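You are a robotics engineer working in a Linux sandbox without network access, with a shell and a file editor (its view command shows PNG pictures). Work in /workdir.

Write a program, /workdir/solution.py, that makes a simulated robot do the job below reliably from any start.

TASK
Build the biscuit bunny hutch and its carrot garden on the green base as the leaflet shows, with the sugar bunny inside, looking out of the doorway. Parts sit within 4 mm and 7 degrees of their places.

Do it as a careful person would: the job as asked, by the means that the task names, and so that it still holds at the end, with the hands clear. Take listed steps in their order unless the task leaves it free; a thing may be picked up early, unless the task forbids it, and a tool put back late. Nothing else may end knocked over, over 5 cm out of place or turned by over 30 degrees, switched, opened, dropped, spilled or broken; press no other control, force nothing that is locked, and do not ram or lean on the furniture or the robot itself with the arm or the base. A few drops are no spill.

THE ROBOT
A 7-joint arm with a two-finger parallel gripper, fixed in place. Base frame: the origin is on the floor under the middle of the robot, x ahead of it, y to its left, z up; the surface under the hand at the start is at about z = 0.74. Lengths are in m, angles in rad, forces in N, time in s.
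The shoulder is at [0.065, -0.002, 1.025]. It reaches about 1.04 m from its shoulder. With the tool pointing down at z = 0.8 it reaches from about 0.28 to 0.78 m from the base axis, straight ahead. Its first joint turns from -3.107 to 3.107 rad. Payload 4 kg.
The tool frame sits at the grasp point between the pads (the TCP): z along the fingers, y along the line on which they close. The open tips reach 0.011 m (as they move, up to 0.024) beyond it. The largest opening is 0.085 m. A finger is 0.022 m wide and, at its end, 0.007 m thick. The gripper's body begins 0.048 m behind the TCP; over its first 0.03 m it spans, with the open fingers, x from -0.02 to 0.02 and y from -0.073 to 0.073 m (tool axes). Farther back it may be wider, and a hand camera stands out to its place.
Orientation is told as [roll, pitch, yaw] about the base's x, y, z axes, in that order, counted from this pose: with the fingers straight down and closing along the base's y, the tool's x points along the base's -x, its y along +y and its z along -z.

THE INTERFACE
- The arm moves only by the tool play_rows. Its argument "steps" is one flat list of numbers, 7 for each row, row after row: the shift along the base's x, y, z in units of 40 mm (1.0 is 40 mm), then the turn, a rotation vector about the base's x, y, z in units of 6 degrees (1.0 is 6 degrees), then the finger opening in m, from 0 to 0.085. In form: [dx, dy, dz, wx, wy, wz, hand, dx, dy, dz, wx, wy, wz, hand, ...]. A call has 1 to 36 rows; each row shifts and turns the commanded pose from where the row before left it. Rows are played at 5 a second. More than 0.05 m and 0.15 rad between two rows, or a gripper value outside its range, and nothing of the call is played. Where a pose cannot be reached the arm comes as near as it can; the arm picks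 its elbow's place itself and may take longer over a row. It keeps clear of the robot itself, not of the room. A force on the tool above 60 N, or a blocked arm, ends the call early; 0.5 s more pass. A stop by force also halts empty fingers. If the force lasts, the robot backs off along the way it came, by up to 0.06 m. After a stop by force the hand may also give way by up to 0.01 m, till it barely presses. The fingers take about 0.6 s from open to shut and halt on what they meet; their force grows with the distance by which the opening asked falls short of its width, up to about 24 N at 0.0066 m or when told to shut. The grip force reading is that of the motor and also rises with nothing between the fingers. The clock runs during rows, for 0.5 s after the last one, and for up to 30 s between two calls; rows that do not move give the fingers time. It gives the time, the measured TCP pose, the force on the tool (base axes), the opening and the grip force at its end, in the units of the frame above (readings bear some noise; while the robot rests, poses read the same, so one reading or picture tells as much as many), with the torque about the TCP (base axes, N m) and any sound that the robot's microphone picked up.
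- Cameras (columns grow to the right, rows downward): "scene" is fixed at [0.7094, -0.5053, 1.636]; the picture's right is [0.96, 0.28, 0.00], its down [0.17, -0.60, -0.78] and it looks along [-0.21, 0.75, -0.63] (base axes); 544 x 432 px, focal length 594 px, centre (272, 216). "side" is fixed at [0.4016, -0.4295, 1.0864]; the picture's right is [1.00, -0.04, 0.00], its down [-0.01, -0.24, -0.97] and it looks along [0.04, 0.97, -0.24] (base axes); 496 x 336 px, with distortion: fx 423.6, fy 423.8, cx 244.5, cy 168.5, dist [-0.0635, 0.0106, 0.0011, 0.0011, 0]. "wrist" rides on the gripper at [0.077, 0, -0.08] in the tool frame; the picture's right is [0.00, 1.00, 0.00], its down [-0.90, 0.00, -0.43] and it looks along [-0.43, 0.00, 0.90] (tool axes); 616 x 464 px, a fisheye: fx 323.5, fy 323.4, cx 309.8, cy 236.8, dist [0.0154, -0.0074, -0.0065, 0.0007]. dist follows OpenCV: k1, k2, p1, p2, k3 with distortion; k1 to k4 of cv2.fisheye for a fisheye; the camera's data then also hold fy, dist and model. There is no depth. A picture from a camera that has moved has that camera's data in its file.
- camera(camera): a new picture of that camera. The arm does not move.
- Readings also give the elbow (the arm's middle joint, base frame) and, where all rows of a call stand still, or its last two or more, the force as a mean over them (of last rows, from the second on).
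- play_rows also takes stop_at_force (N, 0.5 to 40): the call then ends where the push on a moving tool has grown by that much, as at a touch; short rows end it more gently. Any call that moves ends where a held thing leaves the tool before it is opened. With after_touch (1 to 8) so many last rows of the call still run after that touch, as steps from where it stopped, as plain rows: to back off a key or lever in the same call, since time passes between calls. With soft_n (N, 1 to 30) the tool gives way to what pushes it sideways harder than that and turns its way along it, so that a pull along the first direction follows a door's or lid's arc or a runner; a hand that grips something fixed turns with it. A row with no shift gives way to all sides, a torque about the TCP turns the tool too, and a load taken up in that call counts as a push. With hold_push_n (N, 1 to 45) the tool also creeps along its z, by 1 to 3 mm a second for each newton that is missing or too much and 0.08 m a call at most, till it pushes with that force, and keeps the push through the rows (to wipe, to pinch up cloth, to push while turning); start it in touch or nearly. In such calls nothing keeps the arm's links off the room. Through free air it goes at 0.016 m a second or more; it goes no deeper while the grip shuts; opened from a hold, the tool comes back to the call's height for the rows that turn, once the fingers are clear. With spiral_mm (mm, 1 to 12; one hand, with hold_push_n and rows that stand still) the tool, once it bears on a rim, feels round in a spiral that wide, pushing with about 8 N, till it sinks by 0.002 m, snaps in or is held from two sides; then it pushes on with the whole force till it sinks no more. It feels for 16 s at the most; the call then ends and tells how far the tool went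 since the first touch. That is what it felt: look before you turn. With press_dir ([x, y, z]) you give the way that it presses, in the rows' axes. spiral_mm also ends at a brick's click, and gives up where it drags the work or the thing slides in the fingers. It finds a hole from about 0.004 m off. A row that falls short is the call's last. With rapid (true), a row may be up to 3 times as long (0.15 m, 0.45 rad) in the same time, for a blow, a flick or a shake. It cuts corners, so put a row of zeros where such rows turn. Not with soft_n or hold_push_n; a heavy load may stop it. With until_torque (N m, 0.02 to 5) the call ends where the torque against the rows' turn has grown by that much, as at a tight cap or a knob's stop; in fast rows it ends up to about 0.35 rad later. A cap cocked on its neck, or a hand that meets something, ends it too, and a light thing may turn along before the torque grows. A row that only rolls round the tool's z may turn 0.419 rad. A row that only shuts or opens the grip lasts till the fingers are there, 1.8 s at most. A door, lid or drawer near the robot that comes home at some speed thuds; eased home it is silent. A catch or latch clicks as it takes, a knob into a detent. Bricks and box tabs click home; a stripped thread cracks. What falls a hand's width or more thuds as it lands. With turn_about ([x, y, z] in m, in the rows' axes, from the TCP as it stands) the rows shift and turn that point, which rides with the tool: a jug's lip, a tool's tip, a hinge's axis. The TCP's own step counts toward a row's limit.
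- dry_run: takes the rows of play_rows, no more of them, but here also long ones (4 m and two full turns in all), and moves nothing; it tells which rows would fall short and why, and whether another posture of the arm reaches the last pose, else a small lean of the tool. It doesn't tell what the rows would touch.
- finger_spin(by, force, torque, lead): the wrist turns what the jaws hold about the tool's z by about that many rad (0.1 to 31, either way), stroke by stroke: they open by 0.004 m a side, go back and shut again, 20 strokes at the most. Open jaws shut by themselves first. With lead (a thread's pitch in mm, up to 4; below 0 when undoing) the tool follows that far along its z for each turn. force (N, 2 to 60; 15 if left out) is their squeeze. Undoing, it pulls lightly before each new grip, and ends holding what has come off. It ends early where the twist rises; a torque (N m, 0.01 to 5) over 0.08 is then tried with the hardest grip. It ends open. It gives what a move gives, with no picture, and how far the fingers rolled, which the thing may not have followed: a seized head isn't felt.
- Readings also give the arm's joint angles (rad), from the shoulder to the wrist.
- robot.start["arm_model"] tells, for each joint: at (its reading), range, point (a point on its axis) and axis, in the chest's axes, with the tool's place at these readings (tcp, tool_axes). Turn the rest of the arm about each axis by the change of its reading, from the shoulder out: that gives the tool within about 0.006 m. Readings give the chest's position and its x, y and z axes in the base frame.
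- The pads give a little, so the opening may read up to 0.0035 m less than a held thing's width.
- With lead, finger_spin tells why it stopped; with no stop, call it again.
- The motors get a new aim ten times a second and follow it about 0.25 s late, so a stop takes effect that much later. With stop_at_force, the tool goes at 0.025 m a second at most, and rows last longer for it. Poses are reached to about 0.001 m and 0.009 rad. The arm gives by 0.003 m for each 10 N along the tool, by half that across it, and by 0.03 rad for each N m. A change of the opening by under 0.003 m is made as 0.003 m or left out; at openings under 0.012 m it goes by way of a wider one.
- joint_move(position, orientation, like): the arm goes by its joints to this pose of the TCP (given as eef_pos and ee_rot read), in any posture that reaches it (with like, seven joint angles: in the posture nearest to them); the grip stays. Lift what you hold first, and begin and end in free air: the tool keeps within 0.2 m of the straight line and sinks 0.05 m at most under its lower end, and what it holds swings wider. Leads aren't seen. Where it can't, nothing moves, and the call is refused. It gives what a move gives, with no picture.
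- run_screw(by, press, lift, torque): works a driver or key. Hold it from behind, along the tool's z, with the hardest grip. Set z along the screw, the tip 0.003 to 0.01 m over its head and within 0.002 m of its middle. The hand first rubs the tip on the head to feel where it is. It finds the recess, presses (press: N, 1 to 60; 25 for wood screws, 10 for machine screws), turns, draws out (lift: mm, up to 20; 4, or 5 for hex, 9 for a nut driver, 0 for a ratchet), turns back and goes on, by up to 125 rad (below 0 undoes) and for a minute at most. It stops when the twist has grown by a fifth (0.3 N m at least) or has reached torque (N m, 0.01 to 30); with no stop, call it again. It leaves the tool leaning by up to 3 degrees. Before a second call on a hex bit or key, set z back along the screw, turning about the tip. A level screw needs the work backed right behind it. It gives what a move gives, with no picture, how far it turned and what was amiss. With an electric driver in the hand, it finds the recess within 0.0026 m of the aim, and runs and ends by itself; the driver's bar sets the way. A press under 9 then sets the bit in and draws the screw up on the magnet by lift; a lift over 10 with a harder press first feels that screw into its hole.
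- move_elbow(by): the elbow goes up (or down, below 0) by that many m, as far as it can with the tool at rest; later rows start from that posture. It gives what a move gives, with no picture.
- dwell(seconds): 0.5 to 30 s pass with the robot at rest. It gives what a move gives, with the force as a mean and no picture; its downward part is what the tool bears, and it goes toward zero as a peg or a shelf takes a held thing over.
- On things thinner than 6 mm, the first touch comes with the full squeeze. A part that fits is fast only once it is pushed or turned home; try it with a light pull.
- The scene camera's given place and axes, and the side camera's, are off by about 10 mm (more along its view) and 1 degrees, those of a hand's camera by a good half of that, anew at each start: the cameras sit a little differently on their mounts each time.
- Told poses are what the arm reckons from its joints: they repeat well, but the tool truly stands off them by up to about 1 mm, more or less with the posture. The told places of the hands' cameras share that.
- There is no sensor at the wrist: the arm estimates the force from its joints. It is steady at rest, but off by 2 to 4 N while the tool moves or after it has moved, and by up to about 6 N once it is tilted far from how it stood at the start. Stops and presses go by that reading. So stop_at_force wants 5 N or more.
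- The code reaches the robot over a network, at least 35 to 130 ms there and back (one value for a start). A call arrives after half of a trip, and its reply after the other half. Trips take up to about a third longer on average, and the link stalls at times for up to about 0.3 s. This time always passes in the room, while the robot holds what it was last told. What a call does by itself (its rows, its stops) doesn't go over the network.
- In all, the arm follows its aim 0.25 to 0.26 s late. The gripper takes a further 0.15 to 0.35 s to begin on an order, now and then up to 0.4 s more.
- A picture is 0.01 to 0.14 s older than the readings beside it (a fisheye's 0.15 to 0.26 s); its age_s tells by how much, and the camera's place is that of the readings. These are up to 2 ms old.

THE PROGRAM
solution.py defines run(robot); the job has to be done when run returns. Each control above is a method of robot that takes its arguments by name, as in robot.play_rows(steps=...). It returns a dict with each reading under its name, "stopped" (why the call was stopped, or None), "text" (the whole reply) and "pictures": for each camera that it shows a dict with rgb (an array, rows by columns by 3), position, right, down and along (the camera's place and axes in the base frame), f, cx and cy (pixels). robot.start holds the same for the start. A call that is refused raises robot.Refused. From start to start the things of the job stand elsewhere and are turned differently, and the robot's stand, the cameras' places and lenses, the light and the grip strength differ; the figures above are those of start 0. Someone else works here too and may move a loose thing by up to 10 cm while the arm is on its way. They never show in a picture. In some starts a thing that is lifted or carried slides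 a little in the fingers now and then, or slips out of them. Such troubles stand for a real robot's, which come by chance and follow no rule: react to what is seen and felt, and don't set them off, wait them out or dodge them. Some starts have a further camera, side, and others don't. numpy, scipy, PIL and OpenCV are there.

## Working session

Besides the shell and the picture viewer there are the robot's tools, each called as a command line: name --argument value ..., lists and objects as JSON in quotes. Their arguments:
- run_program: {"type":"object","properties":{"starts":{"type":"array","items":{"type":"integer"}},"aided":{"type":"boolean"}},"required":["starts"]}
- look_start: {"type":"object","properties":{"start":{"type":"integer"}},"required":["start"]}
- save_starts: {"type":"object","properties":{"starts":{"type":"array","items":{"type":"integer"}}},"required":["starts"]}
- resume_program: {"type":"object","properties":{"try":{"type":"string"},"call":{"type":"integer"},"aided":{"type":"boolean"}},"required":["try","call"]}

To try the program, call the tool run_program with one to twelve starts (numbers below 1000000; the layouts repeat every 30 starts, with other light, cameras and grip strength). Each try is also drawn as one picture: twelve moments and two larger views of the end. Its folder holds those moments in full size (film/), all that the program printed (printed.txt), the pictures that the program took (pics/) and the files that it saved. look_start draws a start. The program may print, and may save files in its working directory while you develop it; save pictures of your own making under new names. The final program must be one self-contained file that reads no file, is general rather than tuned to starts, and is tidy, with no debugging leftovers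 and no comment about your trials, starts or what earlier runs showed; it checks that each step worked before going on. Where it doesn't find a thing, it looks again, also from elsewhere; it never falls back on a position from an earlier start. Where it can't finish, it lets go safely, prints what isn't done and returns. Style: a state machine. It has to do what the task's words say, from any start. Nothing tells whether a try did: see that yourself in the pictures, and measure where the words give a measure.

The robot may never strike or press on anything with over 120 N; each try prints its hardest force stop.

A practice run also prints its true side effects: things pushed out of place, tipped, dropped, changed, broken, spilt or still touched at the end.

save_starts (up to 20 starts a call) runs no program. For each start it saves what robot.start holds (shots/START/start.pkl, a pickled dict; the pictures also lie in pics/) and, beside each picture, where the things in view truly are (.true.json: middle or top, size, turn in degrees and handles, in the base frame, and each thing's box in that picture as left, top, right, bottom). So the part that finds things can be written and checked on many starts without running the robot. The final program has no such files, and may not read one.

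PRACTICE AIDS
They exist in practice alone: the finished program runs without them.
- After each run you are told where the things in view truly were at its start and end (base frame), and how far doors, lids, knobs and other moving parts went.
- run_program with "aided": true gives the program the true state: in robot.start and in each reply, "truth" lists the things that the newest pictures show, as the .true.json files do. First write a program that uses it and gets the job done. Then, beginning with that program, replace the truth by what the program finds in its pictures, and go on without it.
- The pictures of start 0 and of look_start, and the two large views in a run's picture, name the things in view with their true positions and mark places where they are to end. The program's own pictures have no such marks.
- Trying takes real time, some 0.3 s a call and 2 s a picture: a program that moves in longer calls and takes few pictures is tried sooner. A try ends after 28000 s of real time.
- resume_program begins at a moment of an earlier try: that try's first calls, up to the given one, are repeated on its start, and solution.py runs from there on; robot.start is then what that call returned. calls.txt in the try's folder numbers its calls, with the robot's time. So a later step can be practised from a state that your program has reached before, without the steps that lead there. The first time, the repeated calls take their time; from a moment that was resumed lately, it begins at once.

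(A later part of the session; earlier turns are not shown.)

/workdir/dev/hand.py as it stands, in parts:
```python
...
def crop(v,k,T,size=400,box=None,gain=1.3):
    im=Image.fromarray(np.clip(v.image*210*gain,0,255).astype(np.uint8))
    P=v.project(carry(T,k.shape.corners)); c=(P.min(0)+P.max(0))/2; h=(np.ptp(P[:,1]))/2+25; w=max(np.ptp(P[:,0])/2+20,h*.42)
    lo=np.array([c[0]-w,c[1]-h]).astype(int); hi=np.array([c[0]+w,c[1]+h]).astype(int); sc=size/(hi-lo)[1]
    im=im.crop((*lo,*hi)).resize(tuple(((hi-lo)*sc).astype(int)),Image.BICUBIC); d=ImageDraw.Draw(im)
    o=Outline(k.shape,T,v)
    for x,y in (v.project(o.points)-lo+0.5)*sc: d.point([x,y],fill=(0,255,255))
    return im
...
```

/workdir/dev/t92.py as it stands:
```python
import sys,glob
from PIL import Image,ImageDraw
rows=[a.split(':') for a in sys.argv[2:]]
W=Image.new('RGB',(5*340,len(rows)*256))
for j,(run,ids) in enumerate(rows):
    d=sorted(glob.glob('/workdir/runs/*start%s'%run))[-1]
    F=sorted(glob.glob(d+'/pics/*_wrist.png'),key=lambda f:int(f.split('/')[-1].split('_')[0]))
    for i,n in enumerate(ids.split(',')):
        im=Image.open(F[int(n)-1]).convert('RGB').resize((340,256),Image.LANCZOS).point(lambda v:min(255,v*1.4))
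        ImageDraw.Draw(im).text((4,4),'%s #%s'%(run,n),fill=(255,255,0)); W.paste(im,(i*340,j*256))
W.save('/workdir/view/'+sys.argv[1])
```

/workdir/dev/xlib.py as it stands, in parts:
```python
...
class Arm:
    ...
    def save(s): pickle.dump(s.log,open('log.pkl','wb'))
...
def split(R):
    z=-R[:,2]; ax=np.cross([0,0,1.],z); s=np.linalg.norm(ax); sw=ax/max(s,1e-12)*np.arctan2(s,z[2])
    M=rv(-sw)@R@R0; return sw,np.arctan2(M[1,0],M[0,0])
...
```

```bash
cd /workdir && sed -n 1,120p src/e_parts.py && sed -n 141,260p src/e_parts.py
```

```text
# ---------------------------------------------------------------------------------------------
# Finding things: cues that many views agree on, then the fit of a shape
# ---------------------------------------------------------------------------------------------

HUES = ("biscuit", "orange", "yellow", "pink", "leaf", "white", "wood")
CUES = HUES + ("rings", "sugar")
FINE, COARSE = 1.25 * MM, 4 * MM
LOOSE = (4, 4, 4, 12, 12, 12) * MM_DEG
PLUMB = (3, 3, 1, 0.02, 0.02, 3) * MM_DEG
SLOT_LEAN = 25 * DEG


def smooth(image, width):
    return cv2.GaussianBlur(image, (0, 0), width / FINE)


def ring_cue(rgb):
    """Thin dark lines across pale wafer."""
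    closed = cv2.morphologyEx(rgb, cv2.MORPH_CLOSE, np.ones((5, 5)))
    dip = 1 - rgb.mean(-1) / (closed.mean(-1) + 1e-3)
    return np.minimum(6 * smooth(np.clip(4 * dip - 0.6, 0, 1) * likeness(closed, "wafer"), 3.5 * MM), 1)


def sugar_cue(rgb):
    """White that is shaded on a small scale, as a figure is and a tray is not."""
    white = smooth(likeness(rgb, "white"), 1 * MM)
    inside = np.clip(2 * cv2.erode(white, np.ones((3, 3))) - 0.6, 0, 1)

    def mean(image, width):
        return smooth(image * inside, width) / (smooth(inside, width) + 1e-3)

    light = np.log(rgb.mean(-1) + 0.1)
    return np.minimum(12 * mean(np.abs(mean(light, 1.2 * MM) - mean(light, 6 * MM)), 3 * MM), 1) * white


class Volume:
    """A grid over the table that holds, for each cue, the share of the views that show it there."""

    def __init__(self, frame, low, high, views, ignored=()):
        level, margin = 15 * MM, 0.05
        self.plan = Plan(frame, low, high, COARSE)
        fine = Plan(frame, np.subtract(low, margin), np.add(high, margin), FINE)
        rows, columns = self.plan.cells.shape[:2]
        total = np.zeros((len(CUES) + 1, 30, rows, columns), np.float32)
        for view in views:
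            rgb, seen = fine.lay(view, level, ignored)
            cues = [smooth(likeness(rgb, hue), 1.5 * MM) for hue in HUES] + [ring_cue(rgb), sugar_cue(rgb), 1]
            images = [(cue * seen).astype(np.float32) for cue in cues]
            eye = carry(inverse(frame), view.eye)
            for layer in range(total.shape[1]):
                scale = (eye[2] - level) / max(eye[2] - layer * COARSE, 1e-3)
                warp = np.c_[np.eye(2) * COARSE * scale, eye[:2] + (self.plan.low - eye[:2]) * scale - fine.low] / FINE
                for sums, image in zip(total, images):
                    sums[layer] += cv2.warpAffine(image, warp, (columns, rows),
                                                  flags=cv2.INTER_LINEAR | cv2.WARP_INVERSE_MAP)
        self.cues = dict(zip(CUES, total[:-1] / np.maximum(total[-1] + 0.5, 2.5)))
        self.cues["baked"] = np.minimum(self.cues["biscuit"] + self.cues["pink"], 1)

    def scores(self, kind, T):
        """For each cell, how well a thing's signs are met when it has pose T from that cell."""
        product = 1.0
        for cue, points, allowance in kind.signs_at(T):
            layers, pad = self.cues[cue], 60
            rows, columns = layers.shape[1:]
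            total = np.zeros((rows + 2 * pad, columns + 2 * pad), np.float32)
            for x, y, z in np.round(carry(T, points) / COARSE).astype(int):
                total[pad - y:pad - y + rows, pad - x:pad - x + columns] += layers[np.clip(z, 0, len(layers) - 1)]
            product = product * (total[pad:-pad, pad:-pad] / len(points) + allowance) / (1 + allowance)
        return product

    def score_at(self, kind, T):
        """How well a thing's signs are met when it has pose T."""
        local = inverse(self.plan.frame) @ T
        column, row = np.round((local[:2, 3] - self.plan.low) / COARSE).astype(int)
        scores = self.scores(kind, shift(*-local[:2, 3]) @ local)
        return scores[row, column] if 0 <= row < len(scores) and 0 <= column < scores.shape[1] else 0.0

    def candidates(self, kind, rests, known):
        """The poses, for one way to rest, at which the cues speak for a kind of thing; scored, the likeliest first."""
        cells = self.plan.cells
        ground = np.zeros(cells.shape[:2])
        for shape, T in known:
            if shape.flat:
                points = carry(self.plan.frame, np.dstack([cells, ground + MM]))
                ground[lies_within(points, [(shape, T)])] = shape.high[2]
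        footprint = np.ptp(carry(rests[0], kind.shape.corners), axis=0)[:2].max()
        poses, scores = [], []
        for level in np.unique(ground):
            borne = ndimage.maximum_filter(ground == level, int(footprint / 2 / COARSE))
            for T in (shift(z=level) @ rest for rest in rests):
                if carry(T, kind.shape.corners)[:, 2].min() > -MM and (level == 0 or not kind.shape.flat):
                    poses.append(T)
                    scores.append(self.scores(kind, T) * borne)
        if not poses:
            return []
        best, which = np.max(scores, 0), np.argmax(scores, 0)
        found = [(best[y, x], self.plan.frame @ shift(*cells[y, x]) @ poses[which[y, x]])
                 for y, x in np.argwhere((best == ndimage.maximum_filter(best, 5)) & (best > kind.faintest))]
        return sorted((entry for entry in found if not lies_within(kind.centre(entry[1]), known)),
                      key=lambda entry: -entry[0])


def core(shape, colour, most=40):
    """Points spread through a shape's solids of one colour."""
    grid = np.stack(np.meshgrid(*(np.arange(np.ceil(a / MM), b / MM) * MM for a, b in zip(shape.low, shape.high))), -1)
    points = grid.reshape(-1, 3)
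    depth = np.min([solid.distance(points) for solid in shape.solids if solid.colour == colour], 0)
    points = points[depth < max(0.6 * depth.min(), -2.5 * MM)]
    chosen = [points[0]]
    gaps = np.inf
    while len(chosen) < most:
        gaps = np.minimum(gaps, np.linalg.norm(points - chosen[-1], axis=1))
        if gaps.max() < COARSE:
            break
        chosen.append(points[gaps.argmax()])
    return np.array(chosen)




class Kind:
    """A kind of thing, how it is recognised and, if it is a part, how it is held.

    signs: cues, each with the points (mm) that should show it and how far it may be missing
    rests: the ways in which it usually rests, as resting() takes them; falls: those after a fall
    play: how far (mm, degrees) the thing may be off such a rest, along and about its own axes
    faintest, least: the lowest score of its signs, and the lowest agreement of its outline
    twins: the turns after which it looks the same
    """

    def __init__(self, name, shape, count, signs, rests, play, faintest=0.2, least=0.2, falls=(), twins=(), grasps=()):
        self.name, self.shape, self.count, self.faintest, self.least = name, shape, count, faintest, least
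        self.signs = [(cue, core(shape, cue) if points is None else np.multiply(points, MM), allowance)
                      for cue, points, allowance in signs]
        self.rests, self.falls = ([resting(shape, *way) for way in ways] for ways in (rests, falls))
        self.play, self.clear = np.multiply(play, MM_DEG), 1.4 * least
        self.twins, self.is_round = twins, len(twins) > 2
        self.grasps = sorted(grasps, key=lambda grasp: grasp.cost)

    def centre(self, T):
        return carry(T, self.shape.middle)

    def signs_at(self, T):
        return self.signs

    def refine(self, T, views, others, play=None):
        """The best fitting pose near T, and the agreement of the views with it."""
        views = views_of(self.centre(T), views)
        if play is None:
            play = self.play if tilt(T) < 5 * DEG else np.maximum(self.play, LOOSE)
        if self.is_round:
            play = np.r_[play[:5], 0.1 * DEG]
        fitted = fit(self.shape, T, views, play, others, (8, 5, 3, 2))
        better = self.second_guess(T, fitted, views, others)
        if better is not fitted:
            fitted = fit(self.shape, better, views, play * np.repeat([0.5, 1], 3), others, (3, 3, 2, 2))
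        return fitted, agreement(self.shape, fitted, views, others)[0]

    def search(self, T, views, others, play=None):
        """The same, for a thing that may have stirred since it was at T."""
        best = T, 0.0
        for start in self.variants(T):
            if best[1] < self.clear:
                best = max(best, self.refine(start, views, others, play), key=lambda found: found[1])
        return best

    def second_guess(self, start, fitted, views, others):
        """A better start, for kinds whose outline can mislead a fit."""
        return fitted

    def variants(self, T):
        """The poses that a thing last known at T may well have taken by itself."""
        return [T]

    def near_misses(self, T):
        """The poses in which a thing may come to rest after a fall over its place T."""
        return self.variants(T)

    def telltale(self, T, views):
        """0 to 1: how clearly the views show what the outline alone doesn't tell."""
        return 0.0

    def is_evident(self, T, views, share):
        """Whether views from all round show enough, besides this share of the outline, to go by."""
        return True


class PanelKind(Kind):
    def refine(self, T, views, others, play=None):
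        """Left to itself a panel can't rest at a slight lean: if it fits about as well upright, it is upright."""
        fitted, share = super().refine(T, views, others, play)
        if play is None and tilt(fitted) < 6 * DEG:
            upright = shift(*self.centre(fitted)) @ turn(z=heading(fitted)) @ shift(*-self.shape.middle)
            return max((fitted, 0.85 * share), super().refine(upright, views, others, PLUMB),
                       key=lambda found: found[1])
        return fitted, share

    def variants(self, T):
        """A panel may lean to either side of its slot."""
        if tilt(T) > SLOT_LEAN:
            return [T]
        return [T] + [leaned_in_slot(T, lean * DEG) for lean in (0, -4, 4, -8, 8, -12, 12, -17, 17, -22, 22)]

    def near_misses(self, T):
        """It may also stand on a corner in its slot."""
        spun = [self.spun(T, side * degrees) for side in (-1, 1) for degrees in (12, 25, 38)]
        return self.variants(T) + [shift(z=T[2, 3] - carry(S, self.shape.corners)[:, 2].min()) @ S for S in spun]

    def spun(self, T, degrees):
        """A panel's pose after a turn within its own plane."""
        return T @ turned_about(pose(), self.shape.middle, (0, degrees * DEG, 0))


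class WallKind(PanelKind):
    WINDOW = ([(x, z) for x in (-12, 0, 12) for z in range(27, 47, 3)]
              + [(x, z) for x in range(-9, 10, 3) for z in (25.3, 47.4)])

    def second_guess(self, start, fitted, views, others):
        """The outline is nearly square; the iced window tells which edge is the top."""
        poses = [fitted] + [self.spun(fitted, degrees) for degrees in (90, 180, 270)]
        white, seen = np.zeros((2, len(poses)))
        for view, (i, T) in itertools.product(views, enumerate(poses)):
            facing = unit(view.eye - self.centre(T)) @ T[:3, 1]
            points = carry(T, [(x * MM, np.sign(facing) * 3 * MM, z * MM) for x, z in self.WINDOW])
            pixels = view.project(points)
            weights = facing ** 2 * view.sample(pixels, view.unblocked) * ~hidden(view.eye, points, others)
            red, blue = hue_of(view.sample(pixels))
            white[i] += weights @ np.clip(1.2 + blue - red, 0, 1)
            seen[i] += weights.sum()
        scores = white / (seen + 3) + (0.06, 0, 0, 0)
        return poses[scores.argmax()] if seen.min() > 5 else fitted


class FenceKind(PanelKind):
    def second_guess(self, start, fitted, views, others):
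        """Only its small pickets tell the top of a fence that lies."""
        if tilt(fitted) < SLOT_LEAN:
            return fitted
```

```bash
cd /workdir && grep -n -i "gable" -A6 src/b_models.py | head -60; grep -n -i "gable" src/e_parts.py src/g_kit.py | cut -c1-170; cat dev/dv.py | head -60; ls dev/*.txt
```

```text
33:def gable_shape(doorway):
34:    """A gable: the slopes end in hooks that hold the roof."""
35-    def eave(along, above):
36-        return along * np.cos(SLOPE) + above * np.sin(SLOPE), 95 - along * np.sin(SLOPE) + above * np.cos(SLOPE)
37-
38-    right, left = mirrored([eave(56, 0), eave(56, -8)])
39-    outlines = [[(0, 95), *right, *left], *mirrored([eave(56, 6), eave(62, 6), (44, 45.5), eave(56, -14)])]
40-    if doorway:
--
75:WINDOW_GABLE, DOORWAY_GABLE = gable_shape(False), gable_shape(True)
76-WALL = Shape([Solid(panel(rectangle(0, 29.6, 57.5, 59.2), 6.2), "biscuit")])
77-FENCE, ROLL, BUNNY = fence_shape(), roll_shape(), bunny_shape()
78-ROOF = Shape([Solid(slab(rectangle(0, 0, 53.2, 97.2), 0, 5.8), "biscuit"),
79-              Solid(slab(rectangle(0, 0, 49.8, 93.8), 5.9, 7.3), "pink"),
80-              Solid(lathe([(7.4, 7.4), (7.4, 19.2), (5.9, 21.9), (2.5, 23.3)], 16), "lime")],
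81-             spacing=2.5 * MM, creases=False)
src/g_kit.py:68:GABLE_GRASPS = grasps((0, 0, 80), 6.5, 4, (10, 7), PITCHES)
src/g_kit.py:69:DOORWAY_GABLES = panel_kind("doorway gable", DOORWAY_GABLE, 1,
src/g_kit.py:70:                            GABLE_GRASPS + edge_grasps([(31.25, 0, 32), (-31.25, 0, 32)], 25.5), DoorwayKind)
src/g_kit.py:71:WINDOW_GABLES = panel_kind("window gable", WINDOW_GABLE, 1, GABLE_GRASPS)
src/g_kit.py:110:PANEL_KINDS = [DOORWAY_GABLES, WINDOW_GABLES, WALLS, FENCES]
src/g_kit.py:177:    [Place("the window gable", WINDOW_GABLES, (-60, 37, 4), 12)],
src/g_kit.py:179:    [Place("the doorway gable", DOORWAY_GABLES, (-60, -37, 4), 12)],
src/g_kit.py:223:        """The shapes and poses of all that is known. A roof in its place lies as the gables make it lie."""
src/g_kit.py:245:        """The pose for a place. What lies on the hutch goes by where the gables stand in their slots."""
src/g_kit.py:246:        gables = [self.part_at(step[0]) for step in (STEPS[1], STEPS[3])]
src/g_kit.py:247:        if place not in ON_HUTCH or None in gables:
src/g_kit.py:249:        back, front = (carry(inverse(self.base @ gable.place.T) @ gable.T, (0, 0, 0.07))[0] for gable in gables)
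import glob,pickle,sys,time,json
for _f in sorted(glob.glob('/workdir/src/[a-y]_*.py')): exec(compile(open(_f).read(),_f,'exec'))
from PIL import Image,ImageDraw
np.set_printoptions(linewidth=200,precision=2,suppress=True)
def loadlog(run,tags=None):
    L=pickle.load(open(f'/workdir/runs/{run}/log.pkl','rb'))
    w=np.median([View(l['pic']).white for l in L[:13] if l['cam']=='wrist'],0)
    V=[]
    for l in L:
        v=View(l['pic'],w,[(fingers(l['gap']),pose(l['R'],l['p']))]) if l['cam']=='wrist' else View(l['pic']); v.tool=pose(l['R'],l['p']) if l['cam']=='wrist' else None; v.tag=l['tag']; v.truth=l['truth']; v.rgb=l['pic']['rgb']; V.append(v)
    return V
def tpose(t,z=None):
    return shift(t['centre'][0],t['centre'][1],t['foot_top_z'][0] if z is None else z)@turn(z=t['yaw']*DEG)
def draw(view,items,others=(),sc=4,pad=14,size=None,gain=1.0,meas=True,full=False):
    O=[Outline(s,T,view,others) for s,T in items]
    allp=np.vstack([view.project(carry(T,s.corners)) for s,T in items])
    lo=np.maximum(allp.min(0)-pad,0).astype(int); hi=np.minimum(allp.max(0)+pad,view.size).astype(int)
    if full or (hi<=lo+4).any(): lo=np.array([0,0]);hi=view.size
    if size: sc=size/max(hi-lo)
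    im=Image.fromarray(np.clip(view.image*210*gain,0,255).astype(np.uint8)).crop((*lo,*hi)).resize(tuple(((hi-lo)*sc).astype(int)),Image.BICUBIC); d=ImageDraw.Draw(im)
    for o in O:
        if not len(o.span): continue
        uv=(view.project(o.points)-lo+0.5)*sc; m,s=o.measure(2)
        for (x,y),mm,ss in zip(uv,m,s):
            d.rectangle([x-.8,y-.8,x+.8,y+.8],fill=(0,255,255) if (ss>0.3 and abs(mm)<1.3) or not meas else (0,0,255))
    return im
def tile(ims,f,cols=3):
    w=max(i.size[0] for i in ims);h=max(i.size[1] for i in ims);W=Image.new('RGB',(w*cols,h*((len(ims)+cols-1)//cols)))
    for j,im in enumerate(ims): W.paste(im,((j%cols)*w,(j//cols)*h))
    W.save('/workdir/view/'+f)
def calibrated(run,n=13):
    V=loadlog(run); t=[t for t in V[0].truth if t['name']=='garden base'][0]; T,M=calibrate(tpose(t),V[:n])
    for v in V[n:]:
        if v.tool is not None: v.T=v.told@M
    return V,T,M
def rect(view,T,xr,yr,res=0.12,grid=10,y=0,gain=1.0,plane='xz'):
    xs=np.arange(xr[0],xr[1],res); ys=np.arange(yr[1],yr[0],-res); X,Y=np.meshgrid(xs,ys)
    P=np.stack([X,0*X+y,Y] if plane=='xz' else [X,Y,0*X+y],-1)*MM; uv=view.project(carry(T,P)).astype(np.float32)
    im=cv2.remap(view.rgb,uv[...,0],uv[...,1],cv2.INTER_CUBIC); im=Image.fromarray(np.clip(im*1.5*gain,0,255).astype(np.uint8)); d=ImageDraw.Draw(im)
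    for x in np.arange(np.ceil(xr[0]/grid),xr[1]/grid)*grid:
        d.text(((x-xr[0])/res-6,0),'%d'%x,fill=(255,255,0))
        for y in np.arange(np.ceil(yr[0]/grid),yr[1]/grid)*grid:
            a,b=(x-xr[0])/res,(yr[1]-y)/res; d.line([a-2,b,a+2,b],fill=(0,255,255)); d.line([a,b-2,a,b+2],fill=(0,255,255))
    for y in np.arange(np.ceil(yr[0]/grid),yr[1]/grid)*grid: d.text((0,(yr[1]-y)/res-5),'%d'%y,fill=(255,255,0))
    return im
def tf(V,name):
    out=[]
    for v in V:
        for t in (v.truth or []):
            if t['name']==name and not any(t['centre']==u['centre'] for u in out): out.append(t)
    return out
SC=np.array([MM,MM,MM,DEG,DEG,DEG])
def rundir(run):
    return run if run.startswith('/') else sorted(glob.glob(f'/workdir/runs/*{run}'))[-1]
def tool_of(r): return pose(Rotation.from_euler("xyz", r["ee_rot"]).as_matrix(), r["eef_pos"]) @ DOWN
def loadcalls(run):
    d=rundir(run); L=pickle.load(open(d+'/calls.pkl','rb')); out=[]; last=L['start']; n=0
    for name,kw,r in L['calls']:
        if not isinstance(r,dict): continue
        if 'eef_pos' in r: last=r
dev/end330.txt
dev/end340.txt
dev/end350.txt
dev/end360.txt
dev/notes_grip.txt
```

```bash
cd /workdir && sed -n 1,48p src/b_models.py && sed -n 83,114p src/b_models.py && sed -n 1,112p src/g_kit.py
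```

```text
# ---------------------------------------------------------------------------------------------
# The kit, what stands around it, and the hand (outlines in mm)
# ---------------------------------------------------------------------------------------------

TABLE = 0.74
SLOPE = 32 * DEG

# name: (log red/green, log blue/green), their spreads, the least brightness
COLOURS = {
    "green": ((-0.53, -0.69), (0.25, 0.3), 0.1),
    "biscuit": ((0.39, -0.62), (0.12, 0.24), 0.1),
    "orange": ((0.7, -1.15), (0.2, 0.45), 0.08),
    "yellow": ((0.09, -0.75), (0.1, 0.33), 0.15),
    "pink": ((0.37, 0.14), (0.2, 0.17), 0.15),
    "rose": ((0.48, 0.08), (0.3, 0.17), 0.15),
    "wafer": ((0.2, -0.45), (0.11, 0.2), 0.4),
    "cocoa": ((0.4, -0.5), (0.25, 0.35), 0.03),
    "lime": ((-0.3, -0.72), (0.2, 0.3), 0.06),
    "leaf": ((-0.45, -0.85), (0.45, 0.5), 0.04),
    "white": ((0.04, -0.06), (0.12, 0.18), 0.38),
    "wood": ((0.23, -0.35), (0.09, 0.15), 0.1),
}

SLOTS = ([rectangle(-60, y, 90.3, 8.4) for y in (-37, 37)] + [rectangle(x, 0, 8.4, 59.8) for x in (-99, -21)]
         + [rectangle(62, y, 74.4, 8.4) for y in (-50, 50)] + [rectangle(112, 0, 8.4, 74.4)]
         + [circle(x, y, 7, 14) for x in (40, 80) for y in (-19, 19)])
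BASE = Shape([Solid(slab(rounded(256, 132, 5), 0, 16), "green")],
             Marks(SLOTS, 16, "green", "hollow", 3 * MM), spacing=4 * MM, creases=False, flat=True)


def gable_shape(doorway):
    """A gable: the slopes end in hooks that hold the roof."""
    def eave(along, above):
        return along * np.cos(SLOPE) + above * np.sin(SLOPE), 95 - along * np.sin(SLOPE) + above * np.cos(SLOPE)

    right, left = mirrored([eave(56, 0), eave(56, -8)])
    outlines = [[(0, 95), *right, *left], *mirrored([eave(56, 6), eave(62, 6), (44, 45.5), eave(56, -14)])]
    if doorway:
        outlines += mirrored([(18.5, 0), (44, 0), (44, 62), (18.5, 62)])
        outlines += mirrored([(18.5, 40.5), (15.7, 50.3), (18.5, 62)])
        outlines += mirrored([(15.7, 50.3), (8.7, 56.8), (18.5, 62)])
        outlines += mirrored([(8.7, 56.8), (0, 59), (0, 62), (18.5, 62)])
    else:
        outlines.append(rectangle(0, 31, 88, 62))
    return Shape([Solid(panel(outline, 6), "biscuit") for outline in outlines])

                Solid(lathe([(2, 33.8), (5.4, 46), (3.9, 47)], 8), "leaf")], creases=False)

LEAFLET = Shape([Solid([(x, y, z) for x in (-210, 210) for y, z in ((0, 0), (141, 265), (141, 0))], "white")],
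                spacing=8 * MM, creases=False)
BOTTLE = Shape([Solid(lathe([(17, 0), (17, 62)], 12), "coloured"),
                Solid(lathe([(17, 62), (17, 72), (4, 102)], 12), "white")], spacing=5 * MM, creases=False)

WIDE_OPEN = 0.085
WRIST = Shape([Solid(points, "dark") for points in (
    slab(circle(0, 0, 42, 10), -137, -90), box((-57, -30), (-19, 19), (-123, -79)),
    box((30, 98), (-26, 26), (-119, -82)), box((0, 81), (-46, 46), (-166, -136)),
    slab(circle(0, 0, 48, 10), -360, -137))], spacing=8 * MM)


def tip_reach(gap):
    """How far the finger tips stand beyond the TCP at this opening."""
    return np.sqrt(57.5 ** 2 - (gap / MM / 2 - 5.5) ** 2) * MM - 33.3 * MM


@lru_cache(maxsize=None)
def _fingers(half):
    tip = tip_reach(2 * half * MM) / MM
    pieces = [box((-11, 11), (half, half + 7), (tip - 38, tip)),
              box((-7.5, 7.5), (half + 7, half + 13.5), (tip - 38, tip - 6)),
              box((-15, 15), (half, half + 32), (tip - 52, tip - 36)) + box((-19, 19), (6, 66 + half / 5), (-85, -60))]
    return Shape([Solid(np.multiply(piece, (1, side, 1)), "dark") for piece in pieces for side in (-1, 1)]
                 + [Solid(box((-20, 20), (-42, 42), (-100, -48)), "dark")], spacing=4 * MM)


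def fingers(gap):
    """The gripper at this opening, in the tool's frame."""
    return _fingers(round(gap / MM * 2) / 4)


# ---------------------------------------------------------------------------------------------
# The parts, how they are held, and where the leaflet puts them
# ---------------------------------------------------------------------------------------------

class Grasp:
    """A way to hold a part: the tool's pose in the part's frame, the width that the pads meet, and the squeeze."""

    def __init__(self, T, width, squeeze, cost):
        self.T, self.width, self.squeeze, self.cost = T, width, squeeze, cost


def grasps(point, width, squeeze, bites, pitches, spins=((0, 0),), lying=False, frame=pose()):
    """Ways to hold a part (mm, degrees).

    The pads close on a point, from any of the spins about a frame's z (each with a cost) and with
    the fingers at any of the pitches. They reach beyond that point by one of the bites: with their
    tips or, on a part that lies, with their lowest corners.
    The opening asked lies under the part's width by the squeeze: brittle parts get little.
    """
    found = []
    for (spin, cost), pitch, bite in itertools.product(spins, pitches, bites):
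        cost += abs(abs(pitch) - abs(pitches[0])) / 120 + (bites[0] - bite) / 15 + lying
        aside, angle = 0.0, pitch * DEG
        if lying and pitch % 90:
            bite /= abs(np.sin(angle)) + abs(np.cos(angle))
            aside = (bite - 11) * np.sign(np.sin(2 * angle))
        T = (shift(*np.multiply(point, MM)) @ frame @ turn(z=spin * DEG) @ turn(y=angle) @ DOWN
             @ shift(aside * MM, 0, bite * MM - tip_reach(width * MM)))
        found.append(Grasp(T, width * MM, squeeze * MM, cost))
    return found


HALF, ROUND = range(0, 180, 10), range(0, 360, 15)
LEVEL, SLOTTED = (8, 8, 0.5, 0.2, 0.2, 3), (6, 6, 1, 8, 1, 8)
PITCHES = (0, -10, 10, -20, 20, -30, 30, -40, 40, -50, 50)
LYING_PITCHES = [side * pitch for pitch in (50, 40, 60, 70, 90, 110, 130) for side in (1, -1)]
HALF_TURNS = [pose(), turn(z=np.pi)]
ALL_TURNS = [turn(z=spin * DEG) for spin in ROUND]
PANEL_FALLS = ([(90, ROUND), (90, ROUND, -12)]
               + [(lean, ROUND, 0, spin) for lean in (75, 55, 35, 10) for spin in (0, 90, 180, 270)])


def panel_kind(name, shape, count, ways, sort=PanelKind):
    return sort(name, shape, count, [(shape.colours[0], None, 0)], [(0, HALF, 10)], SLOTTED, 0.3, 0.28,
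                PANEL_FALLS, HALF_TURNS, ways)


def edge_grasps(points, width, pitches=LYING_PITCHES, cost=0, frame=pose(), bites=(1.9,)):
    """Ways to take a part that lies flat by two edges, closing along a frame's x; the first point is the best."""
    return [grasp for i, point in enumerate(points)
            for grasp in grasps(point, width, 3, bites, pitches, [(90, cost + i / 5)], True, frame)]


def end_grasps(xs, height, pitches=(90, 70, 110, 55, 125), bites=(1.9,), skews=(0,)):
    """Ways to take a part that lies by its foot and its top, only to move it elsewhere."""
    return [grasp for skew in skews for grasp in edge_grasps([(x, 0, height / 2) for x in xs], height, pitches,
                                                             1 + abs(skew) / 12, turn(y=(90 + skew) * DEG), bites)]


def corner_grasps(x, z, width, pitches):
    """Ways to pinch a corner of a panel that stands on a side edge or on its head."""
    return [grasp for side in (1, -1)
            for grasp in grasps((side * x, 0, z), width, 4, (7,), np.multiply(side, pitches), [(0, 1.5)])]


GABLE_GRASPS = grasps((0, 0, 80), 6.5, 4, (10, 7), PITCHES)
DOORWAY_GABLES = panel_kind("doorway gable", DOORWAY_GABLE, 1,
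                            GABLE_GRASPS + edge_grasps([(31.25, 0, 32), (-31.25, 0, 32)], 25.5), DoorwayKind)
WINDOW_GABLES = panel_kind("window gable", WINDOW_GABLE, 1, GABLE_GRASPS)
WALLS = panel_kind("biscuit wall", WALL, 2, grasps((0, 0, 50), 6.8, 4, (10, 7, 4), PITCHES)
                   + corner_grasps(19, 49, 6.8, (45, 35, 60, 90)) + corner_grasps(19, 10, 6.8, (135, 115, 90, 160))
                   + edge_grasps([(0, 0, z) for z in (32, 44, 16)], 57.5)
                   + end_grasps((0, -12, 12, -23, 23), 59.2), WallKind)
FENCES = panel_kind("sugar fence", FENCE, 3, grasps((0, 0, 27), 7, 4, (7, 4), PITCHES)
                    + corner_grasps(27, 26, 7, (45, 35, 60, 90))
                    + edge_grasps([(0, 0, 21), (0, 0, 11)], 71.4) + end_grasps((0, -12, 12, -24, 24), 37), FenceKind)
ROOF_FALLS = ([(lean, ROUND) for lean in (18, 36, 65, 130, 160)]
              + [(0, ROUND, 0, spin) for spin in (18, 36, 70, 100, 130, 155)])
KNOB_SPINS = [(spin, (spin % 90 > 0) / 5) for spin in ROUND[:12]]
ROOF_GRASPS = (grasps((0, 0, 15), 14.7, 2.4, (6, 4, 2), PITCHES[:5], KNOB_SPINS)
               + [grasp for spin in (0, 15, 45, 90, 135, 165) for grasp in
                  grasps((0, 0, 15), 14.7, 2.4, (6,), (45, 25, 8), [(0, 0.5)], True,
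                         turn(z=spin * DEG) @ turn(y=-90 * DEG))]
               + [grasp for aslant in (0, -15, 15) for grasp in
                  edge_grasps([(0, 34, 3), (0, 0, 3)], 53.2, LYING_PITCHES + [25, -25], 1 + abs(aslant) / 15,
                              turn(y=aslant * DEG) @ turn(x=-90 * DEG))])
ROOFS = RoofKind("biscuit roof", ROOF, 2, [("pink", None, 0), ("leaf", [(0, 0, 15)], 0.5)], [(0, HALF)],
                 (6, 6, 5, 8, 8, 8), 0.3, 0.13, ROOF_FALLS, HALF_TURNS, ROOF_GRASPS)
ROLLS = RollKind("wafer roll", ROLL, 1, [("rings", [(0, 0, z) for z in range(-40, 41, 5)], 0)],
                 [(90, range(0, 180, 6))], (6, 6, 6, 8, 8, 1), 0.15, 0.25, [(78, ROUND), (60, ROUND), (40, ROUND)],
                 [spin @ flip for spin in ALL_TURNS for flip in (pose(), turn(x=np.pi))],
                 grasps((0, 0, 0), 12.4, 0.8, (3, 2), (90, 80, 100, 70, 110))
                 + grasps((0, 0, 24), 12.4, 0.8, (3, 2, 0.5), (90, 70, 110), [(0, 1.5)]))
CARROTS = CarrotKind("marzipan carrot", CARROT, 4, [("orange", None, 0), ("leaf", [(0, 0, 42)], 0.5)],
                     [(0, [0]), (88, ROUND), (60, ROUND)], (5, 5, 3, 1, 1, 0.1), 0.1, 0.25,
                     [(30, ROUND), (115, ROUND)], ALL_TURNS,
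                     grasps((0, 0, 28), 14.8, 3, (6, 3, 0), PITCHES)
                     + grasps((0, 0, 27), 14.8, 3, (5.5, 4), LYING_PITCHES, lying=True)
                     + grasps((0, 0, 11), 12, 3, (5.5, 4), (90, 110, 130), [(0, 1)], True)
                     + end_grasps((0, -4, 4, -7, 7), 47, (90,), (5, 2), (0, -7, 7, -14, 14)))
BUNNY_SPINS = [(spin, np.cos(spin * DEG) ** 4 + (spin > 180) / 4) for spin in ROUND]
BUNNIES = BunnyKind("sugar bunny", BUNNY, 1, [("sugar", core(BUNNY, "white") / MM, 0)],
                    [(0, [0]), (90, ROUND), (65, ROUND)], (6, 6, 2, 1, 1, 15), 0.3, 0.13,
                    [(35, ROUND), (110, ROUND)], [pose()],
                    grasps((0, 0, 11), 26.3, 3, (3.5, 2), PITCHES, BUNNY_SPINS)
                    + grasps((0, 0, 12), 26.3, 3, (7,), LYING_PITCHES, BUNNY_SPINS, True)
                    + grasps((0, 0, 11), 26.3, 3, (2, -1), (90, 70, 110), [(spin, 3) for spin in range(0, 360, 10)]))
PANEL_KINDS = [DOORWAY_GABLES, WINDOW_GABLES, WALLS, FENCES]
PART_KINDS = [*PANEL_KINDS, ROOFS, ROLLS, CARROTS, BUNNIES]
```

```bash
cd /workdir && sed -n 160,371p src/g_kit.py
```

```text
    @property
    def is_askew(self):
        """Whether it lies or leans, or rests on something else."""
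        return abs(tilt(self.T) - tilt(self.kind.rests[0][0])) > (3 if self.kind is ROOFS else 12) * DEG


class Place:
    """Where a part goes in the base's frame, and how deep (mm) it sits there in a slot or a hole."""

    def __init__(self, name, kind, position, depth, rotation=pose()):
        self.name, self.kind, self.depth = name, kind, depth * MM
        self.T = shift(*np.multiply(position, MM)) @ rotation


ACROSS = turn(z=90 * DEG)
STEPS = [
    [Place("the bunny", BUNNIES, (-60, -5, 10), 6)],
    [Place("the window gable", WINDOW_GABLES, (-60, 37, 4), 12)],
    [Place("a side wall", WALLS, (x, 0, 4), 12, ACROSS) for x in (-99, -21)],
    [Place("the doorway gable", DOORWAY_GABLES, (-60, -37, 4), 12)],
    [Place("a roof", ROOFS, (-60 + 24.4 * side, 0, 85.3), 0, turn(y=side * SLOPE)) for side in (-1, 1)],
    [Place("the wafer roll", ROLLS, (-60, 0, 108.8), 0, turn(x=90 * DEG) @ ACROSS)],
    [Place("a carrot", CARROTS, (x, y, 4), 12) for x in (40, 80) for y in (19, -19)],
    [Place("a fence", FENCES, (62, 50, 4), 12), Place("a fence", FENCES, (112, 0, 4), 12, ACROSS),
     Place("a fence", FENCES, (62, -50, 4), 12)],
]
PLACES = [place for step in STEPS for place in step]
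ROOF_STEP, FENCE_STEP = STEPS[4], STEPS[7]
ON_HUTCH = STEPS[4] + STEPS[5]
# The slots in which a wall or a fence may stand for a while, to be taken up with another grasp
SPARE_SLOTS = [Place("a spare slot", kind, (0, 0, 0), 12, slot.T) for kind in (WALLS, FENCES) for slot in FENCE_STEP]


def block(xs, ys, zs, flat=False):
    return Shape([Solid(box(xs, ys, zs), "wood")], spacing=0.1, flat=flat)


IN_PLACE, SEATED = (2, 2, 1.5, 5, 5, 10) * MM_DEG, (0.3, 0.3, 0.3, 0.5, 0.5, 0.5) * MM_DEG
BASE_DRIFT = (1, 1, 0.2, 0.05, 0.05, 0.3) * MM_DEG
NEAR_ENOUGH, TRUE_ENOUGH = 3.2 * MM, 5.5 * DEG
WORK_AREA = (-0.44, -0.28), (0.56, 0.25)
# Nearer to the robot than this, along the base's y, a part that slips out may bounce off the table
BRINK = -0.14
TABLE_TOP = block((-600, 800), (-400, 400), (-100, 0), flat=True)
OUT_OF_BOUNDS = [(block((-700, -455), (-400, 400), (0, 800)), pose()),
                 (block((-600, 800), (255, 500), (0, 800)), pose()),
                 (block((485, 800), (-400, 400), (0, 102)), pose()), (LEAFLET, shift(0.65, 0.075))]
UNSEEN = [(block((-400, 600), (-260, 250), (0, 100)), pose()),
          (LEAFLET, shift(-0.05, 0.08)), (LEAFLET, shift(0.07, 0.08))]


class Scene:
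    """What is known of the table: the base, the things around it, and the parts.

    stages: where parts have been set down on their way since one last got to its place
    refuted: for each kind, the points where a close look found none
    """

    def __init__(self, base):
        self.base, self.fixtures, self.parts, self.stages = base, [], [], []
        self.refuted = {kind: [] for kind in PART_KINDS}

    def things(self, without=None):
        """The shapes and poses of all that is known. A roof in its place lies as the gables make it lie."""
        parts = [(ROOF, self.goal(part.place)) if part.place in ROOF_STEP else part.thing
                 for part in self.parts if part is not without]
        return [(BASE, self.base), *self.fixtures, *parts]

    def without(self, part):
        scene = Scene(self.base)
        scene.fixtures, scene.parts = self.fixtures, [other for other in self.parts if other is not part]
        return scene

    def on_base(self, things):
        return [(shape, self.base @ T) for shape, T in things]

    def obstacles(self, without=None):
        """All that the hand keeps clear of; before the first survey, all room that things may take up."""
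        unseen = [] if self.fixtures else UNSEEN
        return self.things(without) + self.on_base([(TABLE_TOP, pose()), *OUT_OF_BOUNDS, *unseen])

    def part_at(self, place):
        return next((part for part in self.parts if part.place is place), None)

    def goal(self, place):
        """The pose for a place. What lies on the hutch goes by where the gables stand in their slots."""
        gables = [self.part_at(step[0]) for step in (STEPS[1], STEPS[3])]
        if place not in ON_HUTCH or None in gables:
            return self.base @ place.T
        back, front = (carry(inverse(self.base @ gable.place.T) @ gable.T, (0, 0, 0.07))[0] for gable in gables)
        ridge = (-60 * MM, 0, 0)
        return self.base @ shift((back + front) / 2) @ turned_about(place.T, ridge, UP * (front - back) / (74 * MM))

    def visits(self, stage):
        """How often a part has lately been set down much as this stage would have it."""
        moves = [offset(other.T, stage.T) for other in self.stages if other.kind is stage.kind]
        return sum(length(move[:3]) < 50 * MM and length(move[3:]) < 35 * DEG for move in moves)

    def lying_over(self, place):
        """The topmost of the parts that lie on the hutch and have to come off before a place can be worked at."""
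        later = {other.kind for other in PLACES[PLACES.index(place):]} - {place.kind}
        over = [part for part in self.parts if part.kind in later and part.centre[2] > TABLE + 75 * MM]
        return max(over, key=lambda part: part.centre[2], default=None)

    def is_in_place(self, part, place):
        """Whether a part is in a place, well within what the task allows."""
        goal, kind = self.base @ place.T, part.kind
        misses = [inverse(goal @ twin) @ part.T for twin in kind.twins]
        angle = min(tilt(miss) if kind.is_round else length(rotation_vector(miss)) for miss in misses)
        _off(self, part, place, goal, angle)  #DEV
        return length(part.centre - kind.centre(goal)) < NEAR_ENOUGH and angle < TRUE_ENOUGH

    def confirm(self, part, play=None):
        """Fits a part to its views; tells whether they, and the last one above all, show it there."""
        kind, others = part.kind, self.things(part)
        T, share = kind.search(part.T, part.views, others, play)
        last, extent = agreement(kind.shape, T, part.views[-1:], others)
        _confirmed(self, part, T, share, last)  #DEV
        if part.place is None:
            in_last = 1.5 * last > kind.least or extent < 60
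            seen = share > kind.least and in_last and kind.is_evident(T, part.views, share)
        else:
            seen = share > 0.7 * kind.least
        if seen:
            part.T = self.surfaced(kind, T)
        return seen

    def surfaced(self, kind, T):
        """A fitted pose; if it has a panel lie a little within the ground, that panel on top of the ground."""
        if kind not in PANEL_KINDS or tilt(T) < 60 * DEG:
            return T
        depth = -clearance([(kind.shape, T)], [thing for thing in self.obstacles() if thing[0].flat], 0)
        return raised(T, depth) if depth < 5 * MM else T

    def doubtful(self, views):
        """The parts that these views should show in their places, and don't. Under the roof nothing shows or stirs."""
        doubts, covered = [], {step[0].kind for step in STEPS[:4] if any(map(self.part_at, ROOF_STEP))}
        for part in self.parts:
            others = self.things(part)
            if part.place is not None and part.kind not in covered and agreement(*part.thing, views, others)[1] > 200:
                part.views = sorted(views, key=lambda view: agreement(*part.thing, [view], others)[1])[-4:]
                if not (self.confirm(part, IN_PLACE) and self.is_in_place(part, part.place)):
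                    doubts.append(part)
        return doubts

    def examine(self, part):
        """Fits a part that was put in its place to its views: there, unless it clearly fits better some other way."""
        kind, others = part.kind, self.things(part)
        goal = min((self.goal(part.place) @ twin for twin in kind.twins), key=lambda T: length(offset(T, part.T)[3:]))
        T, share = kind.refine(goal, part.views, others, SEATED)
        fits = [(T, 1.2 * share)]
        fits += [kind.refine(start, part.views, others) for start in [part.T, *kind.near_misses(goal)]]
        T, share = max(fits, key=lambda found: found[1])
        _note("   examine %.2f %.2f" % (fits[0][1], max(s for _, s in fits[1:])), _r(offset(goal, T)), _true(part, T))  #DEV
        if share > 0.7 * kind.least:
            part.T = T
        return share > 0.7 * kind.least

    def move_base(self, base):
        for part in self.parts:
            if part.place is not None:
                part.T = base @ inverse(self.base) @ part.T
        self.base = base

    def confirm_base(self, views, load=None):
        """Fits the base to fresh views; tells whether they show it where it was."""
        others = self.things(load)[1:]
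        base = fit(BASE, self.base, views, BASE_DRIFT, others, (6, 4, 3, 2))
        share = agreement(BASE, base, views, others)
        _note("   base %.2f %d" % share, _r(offset(self.base, base)))  #DEV
        if share[0] > 0.2:
            self.move_base(base)
        return share[0] > 0.2

    def find_base_again(self, views):
        """Follows the base if it has been moved."""
        if not self.confirm_base(views):
            sightings = [spot_base(view, self.base[:3, 3], 0.3, 3 * MM) for view in views[:4]]
            base = max(sightings, key=lambda found: found[0])[1]
            self.move_base(fit(BASE, base, views, LEVEL * MM_DEG, reaches=(16, 16, 10, 6, 4, 3, 2)))

    def missing(self):
        """For each kind of part, how many have not been found."""
        return {kind: kind.count - sum(part.kind is kind for part in self.parts) for kind in PART_KINDS}

    def take_stock(self, views, load=None):
        """Finds the fixtures and the loose parts anew: first those that clearly rest as usual, then the others."""
        volume = whole = Volume(self.base, *WORK_AREA, views)
        loose = [part for part in self.parts if part.place is None and part is not load]
        self.parts = [part for part in self.parts if part not in loose]
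        # The bottles hide one another, so those that have been seen are kept.
        self.fixtures = [thing for thing in self.fixtures if thing[0] is BOTTLE]
        for kind in FIXTURE_KINDS:
            self.fixtures += [(kind.shape, T) for T, _ in recognise(volume, kind, kind.count, views, self.things(load))]
        for fallen in (False, True):
            wanted = [(kind, count) for kind, count in self.missing().items() if count]
            if fallen and wanted:
                volume = Volume(self.base, *WORK_AREA, views, [part.thing for part in self.parts if part is not load])
            for kind, count in wanted:
                crowd = self.on_base(OUT_OF_BOUNDS)
                if kind is BUNNIES:
                    crowd += [part.thing for part in self.parts if part.kind in PANEL_KINDS and part.place is None]
                goals = [self.goal(place) for place in PLACES if place.kind is kind and not self.part_at(place)]
                hints = [part.T for part in loose if part.kind is kind]
                if fallen:
                    goals = [T for goal in goals for T in kind.near_misses(goal)]
                    hints = [T for hint in hints for T in kind.variants(hint)]
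                hints = [(whole.score_at(kind, T), T) for T in goals + hints]
                found = recognise(volume, kind, count, views, self.things(load), crowd, hints,
                                  self.refuted[kind], fallen)
                self.parts += [Part(kind, T) for T, share in found
                               if fallen or (share > kind.clear and kind.is_evident(T, views, share))]
```

```bash
cd /workdir && export OMP_NUM_THREADS=1 && python - <<'E'
import glob
from PIL import Image,ImageDraw
S=[360,361,363,364,365,366,367,368,369]
W=Image.new('RGB',(3*560,3*400))
for i,s in enumerate(S):
    F=sorted(glob.glob(f'runs/060_start{s}/pics/*_wrist.png'),key=lambda f:int(f.split('/')[-1].split('_')[0]))
    im=Image.open(F[-3]).convert('RGB').crop((28,20,588,420)).point(lambda v:min(255,v*1.35))
    ImageDraw.Draw(im).text((4,4),str(s),fill=(255,255,0)); W.paste(im,(i%3*560,i//3*400))
W.save('view/end360.png')
E
python dev/t92.py s360.png 360:60,61,62,63,65 361:67,68,69,70,72 365:73,74,75,76,78 369:18,19,20,21,23 369:81,82,83,84,86
```

```text
(no output)
```

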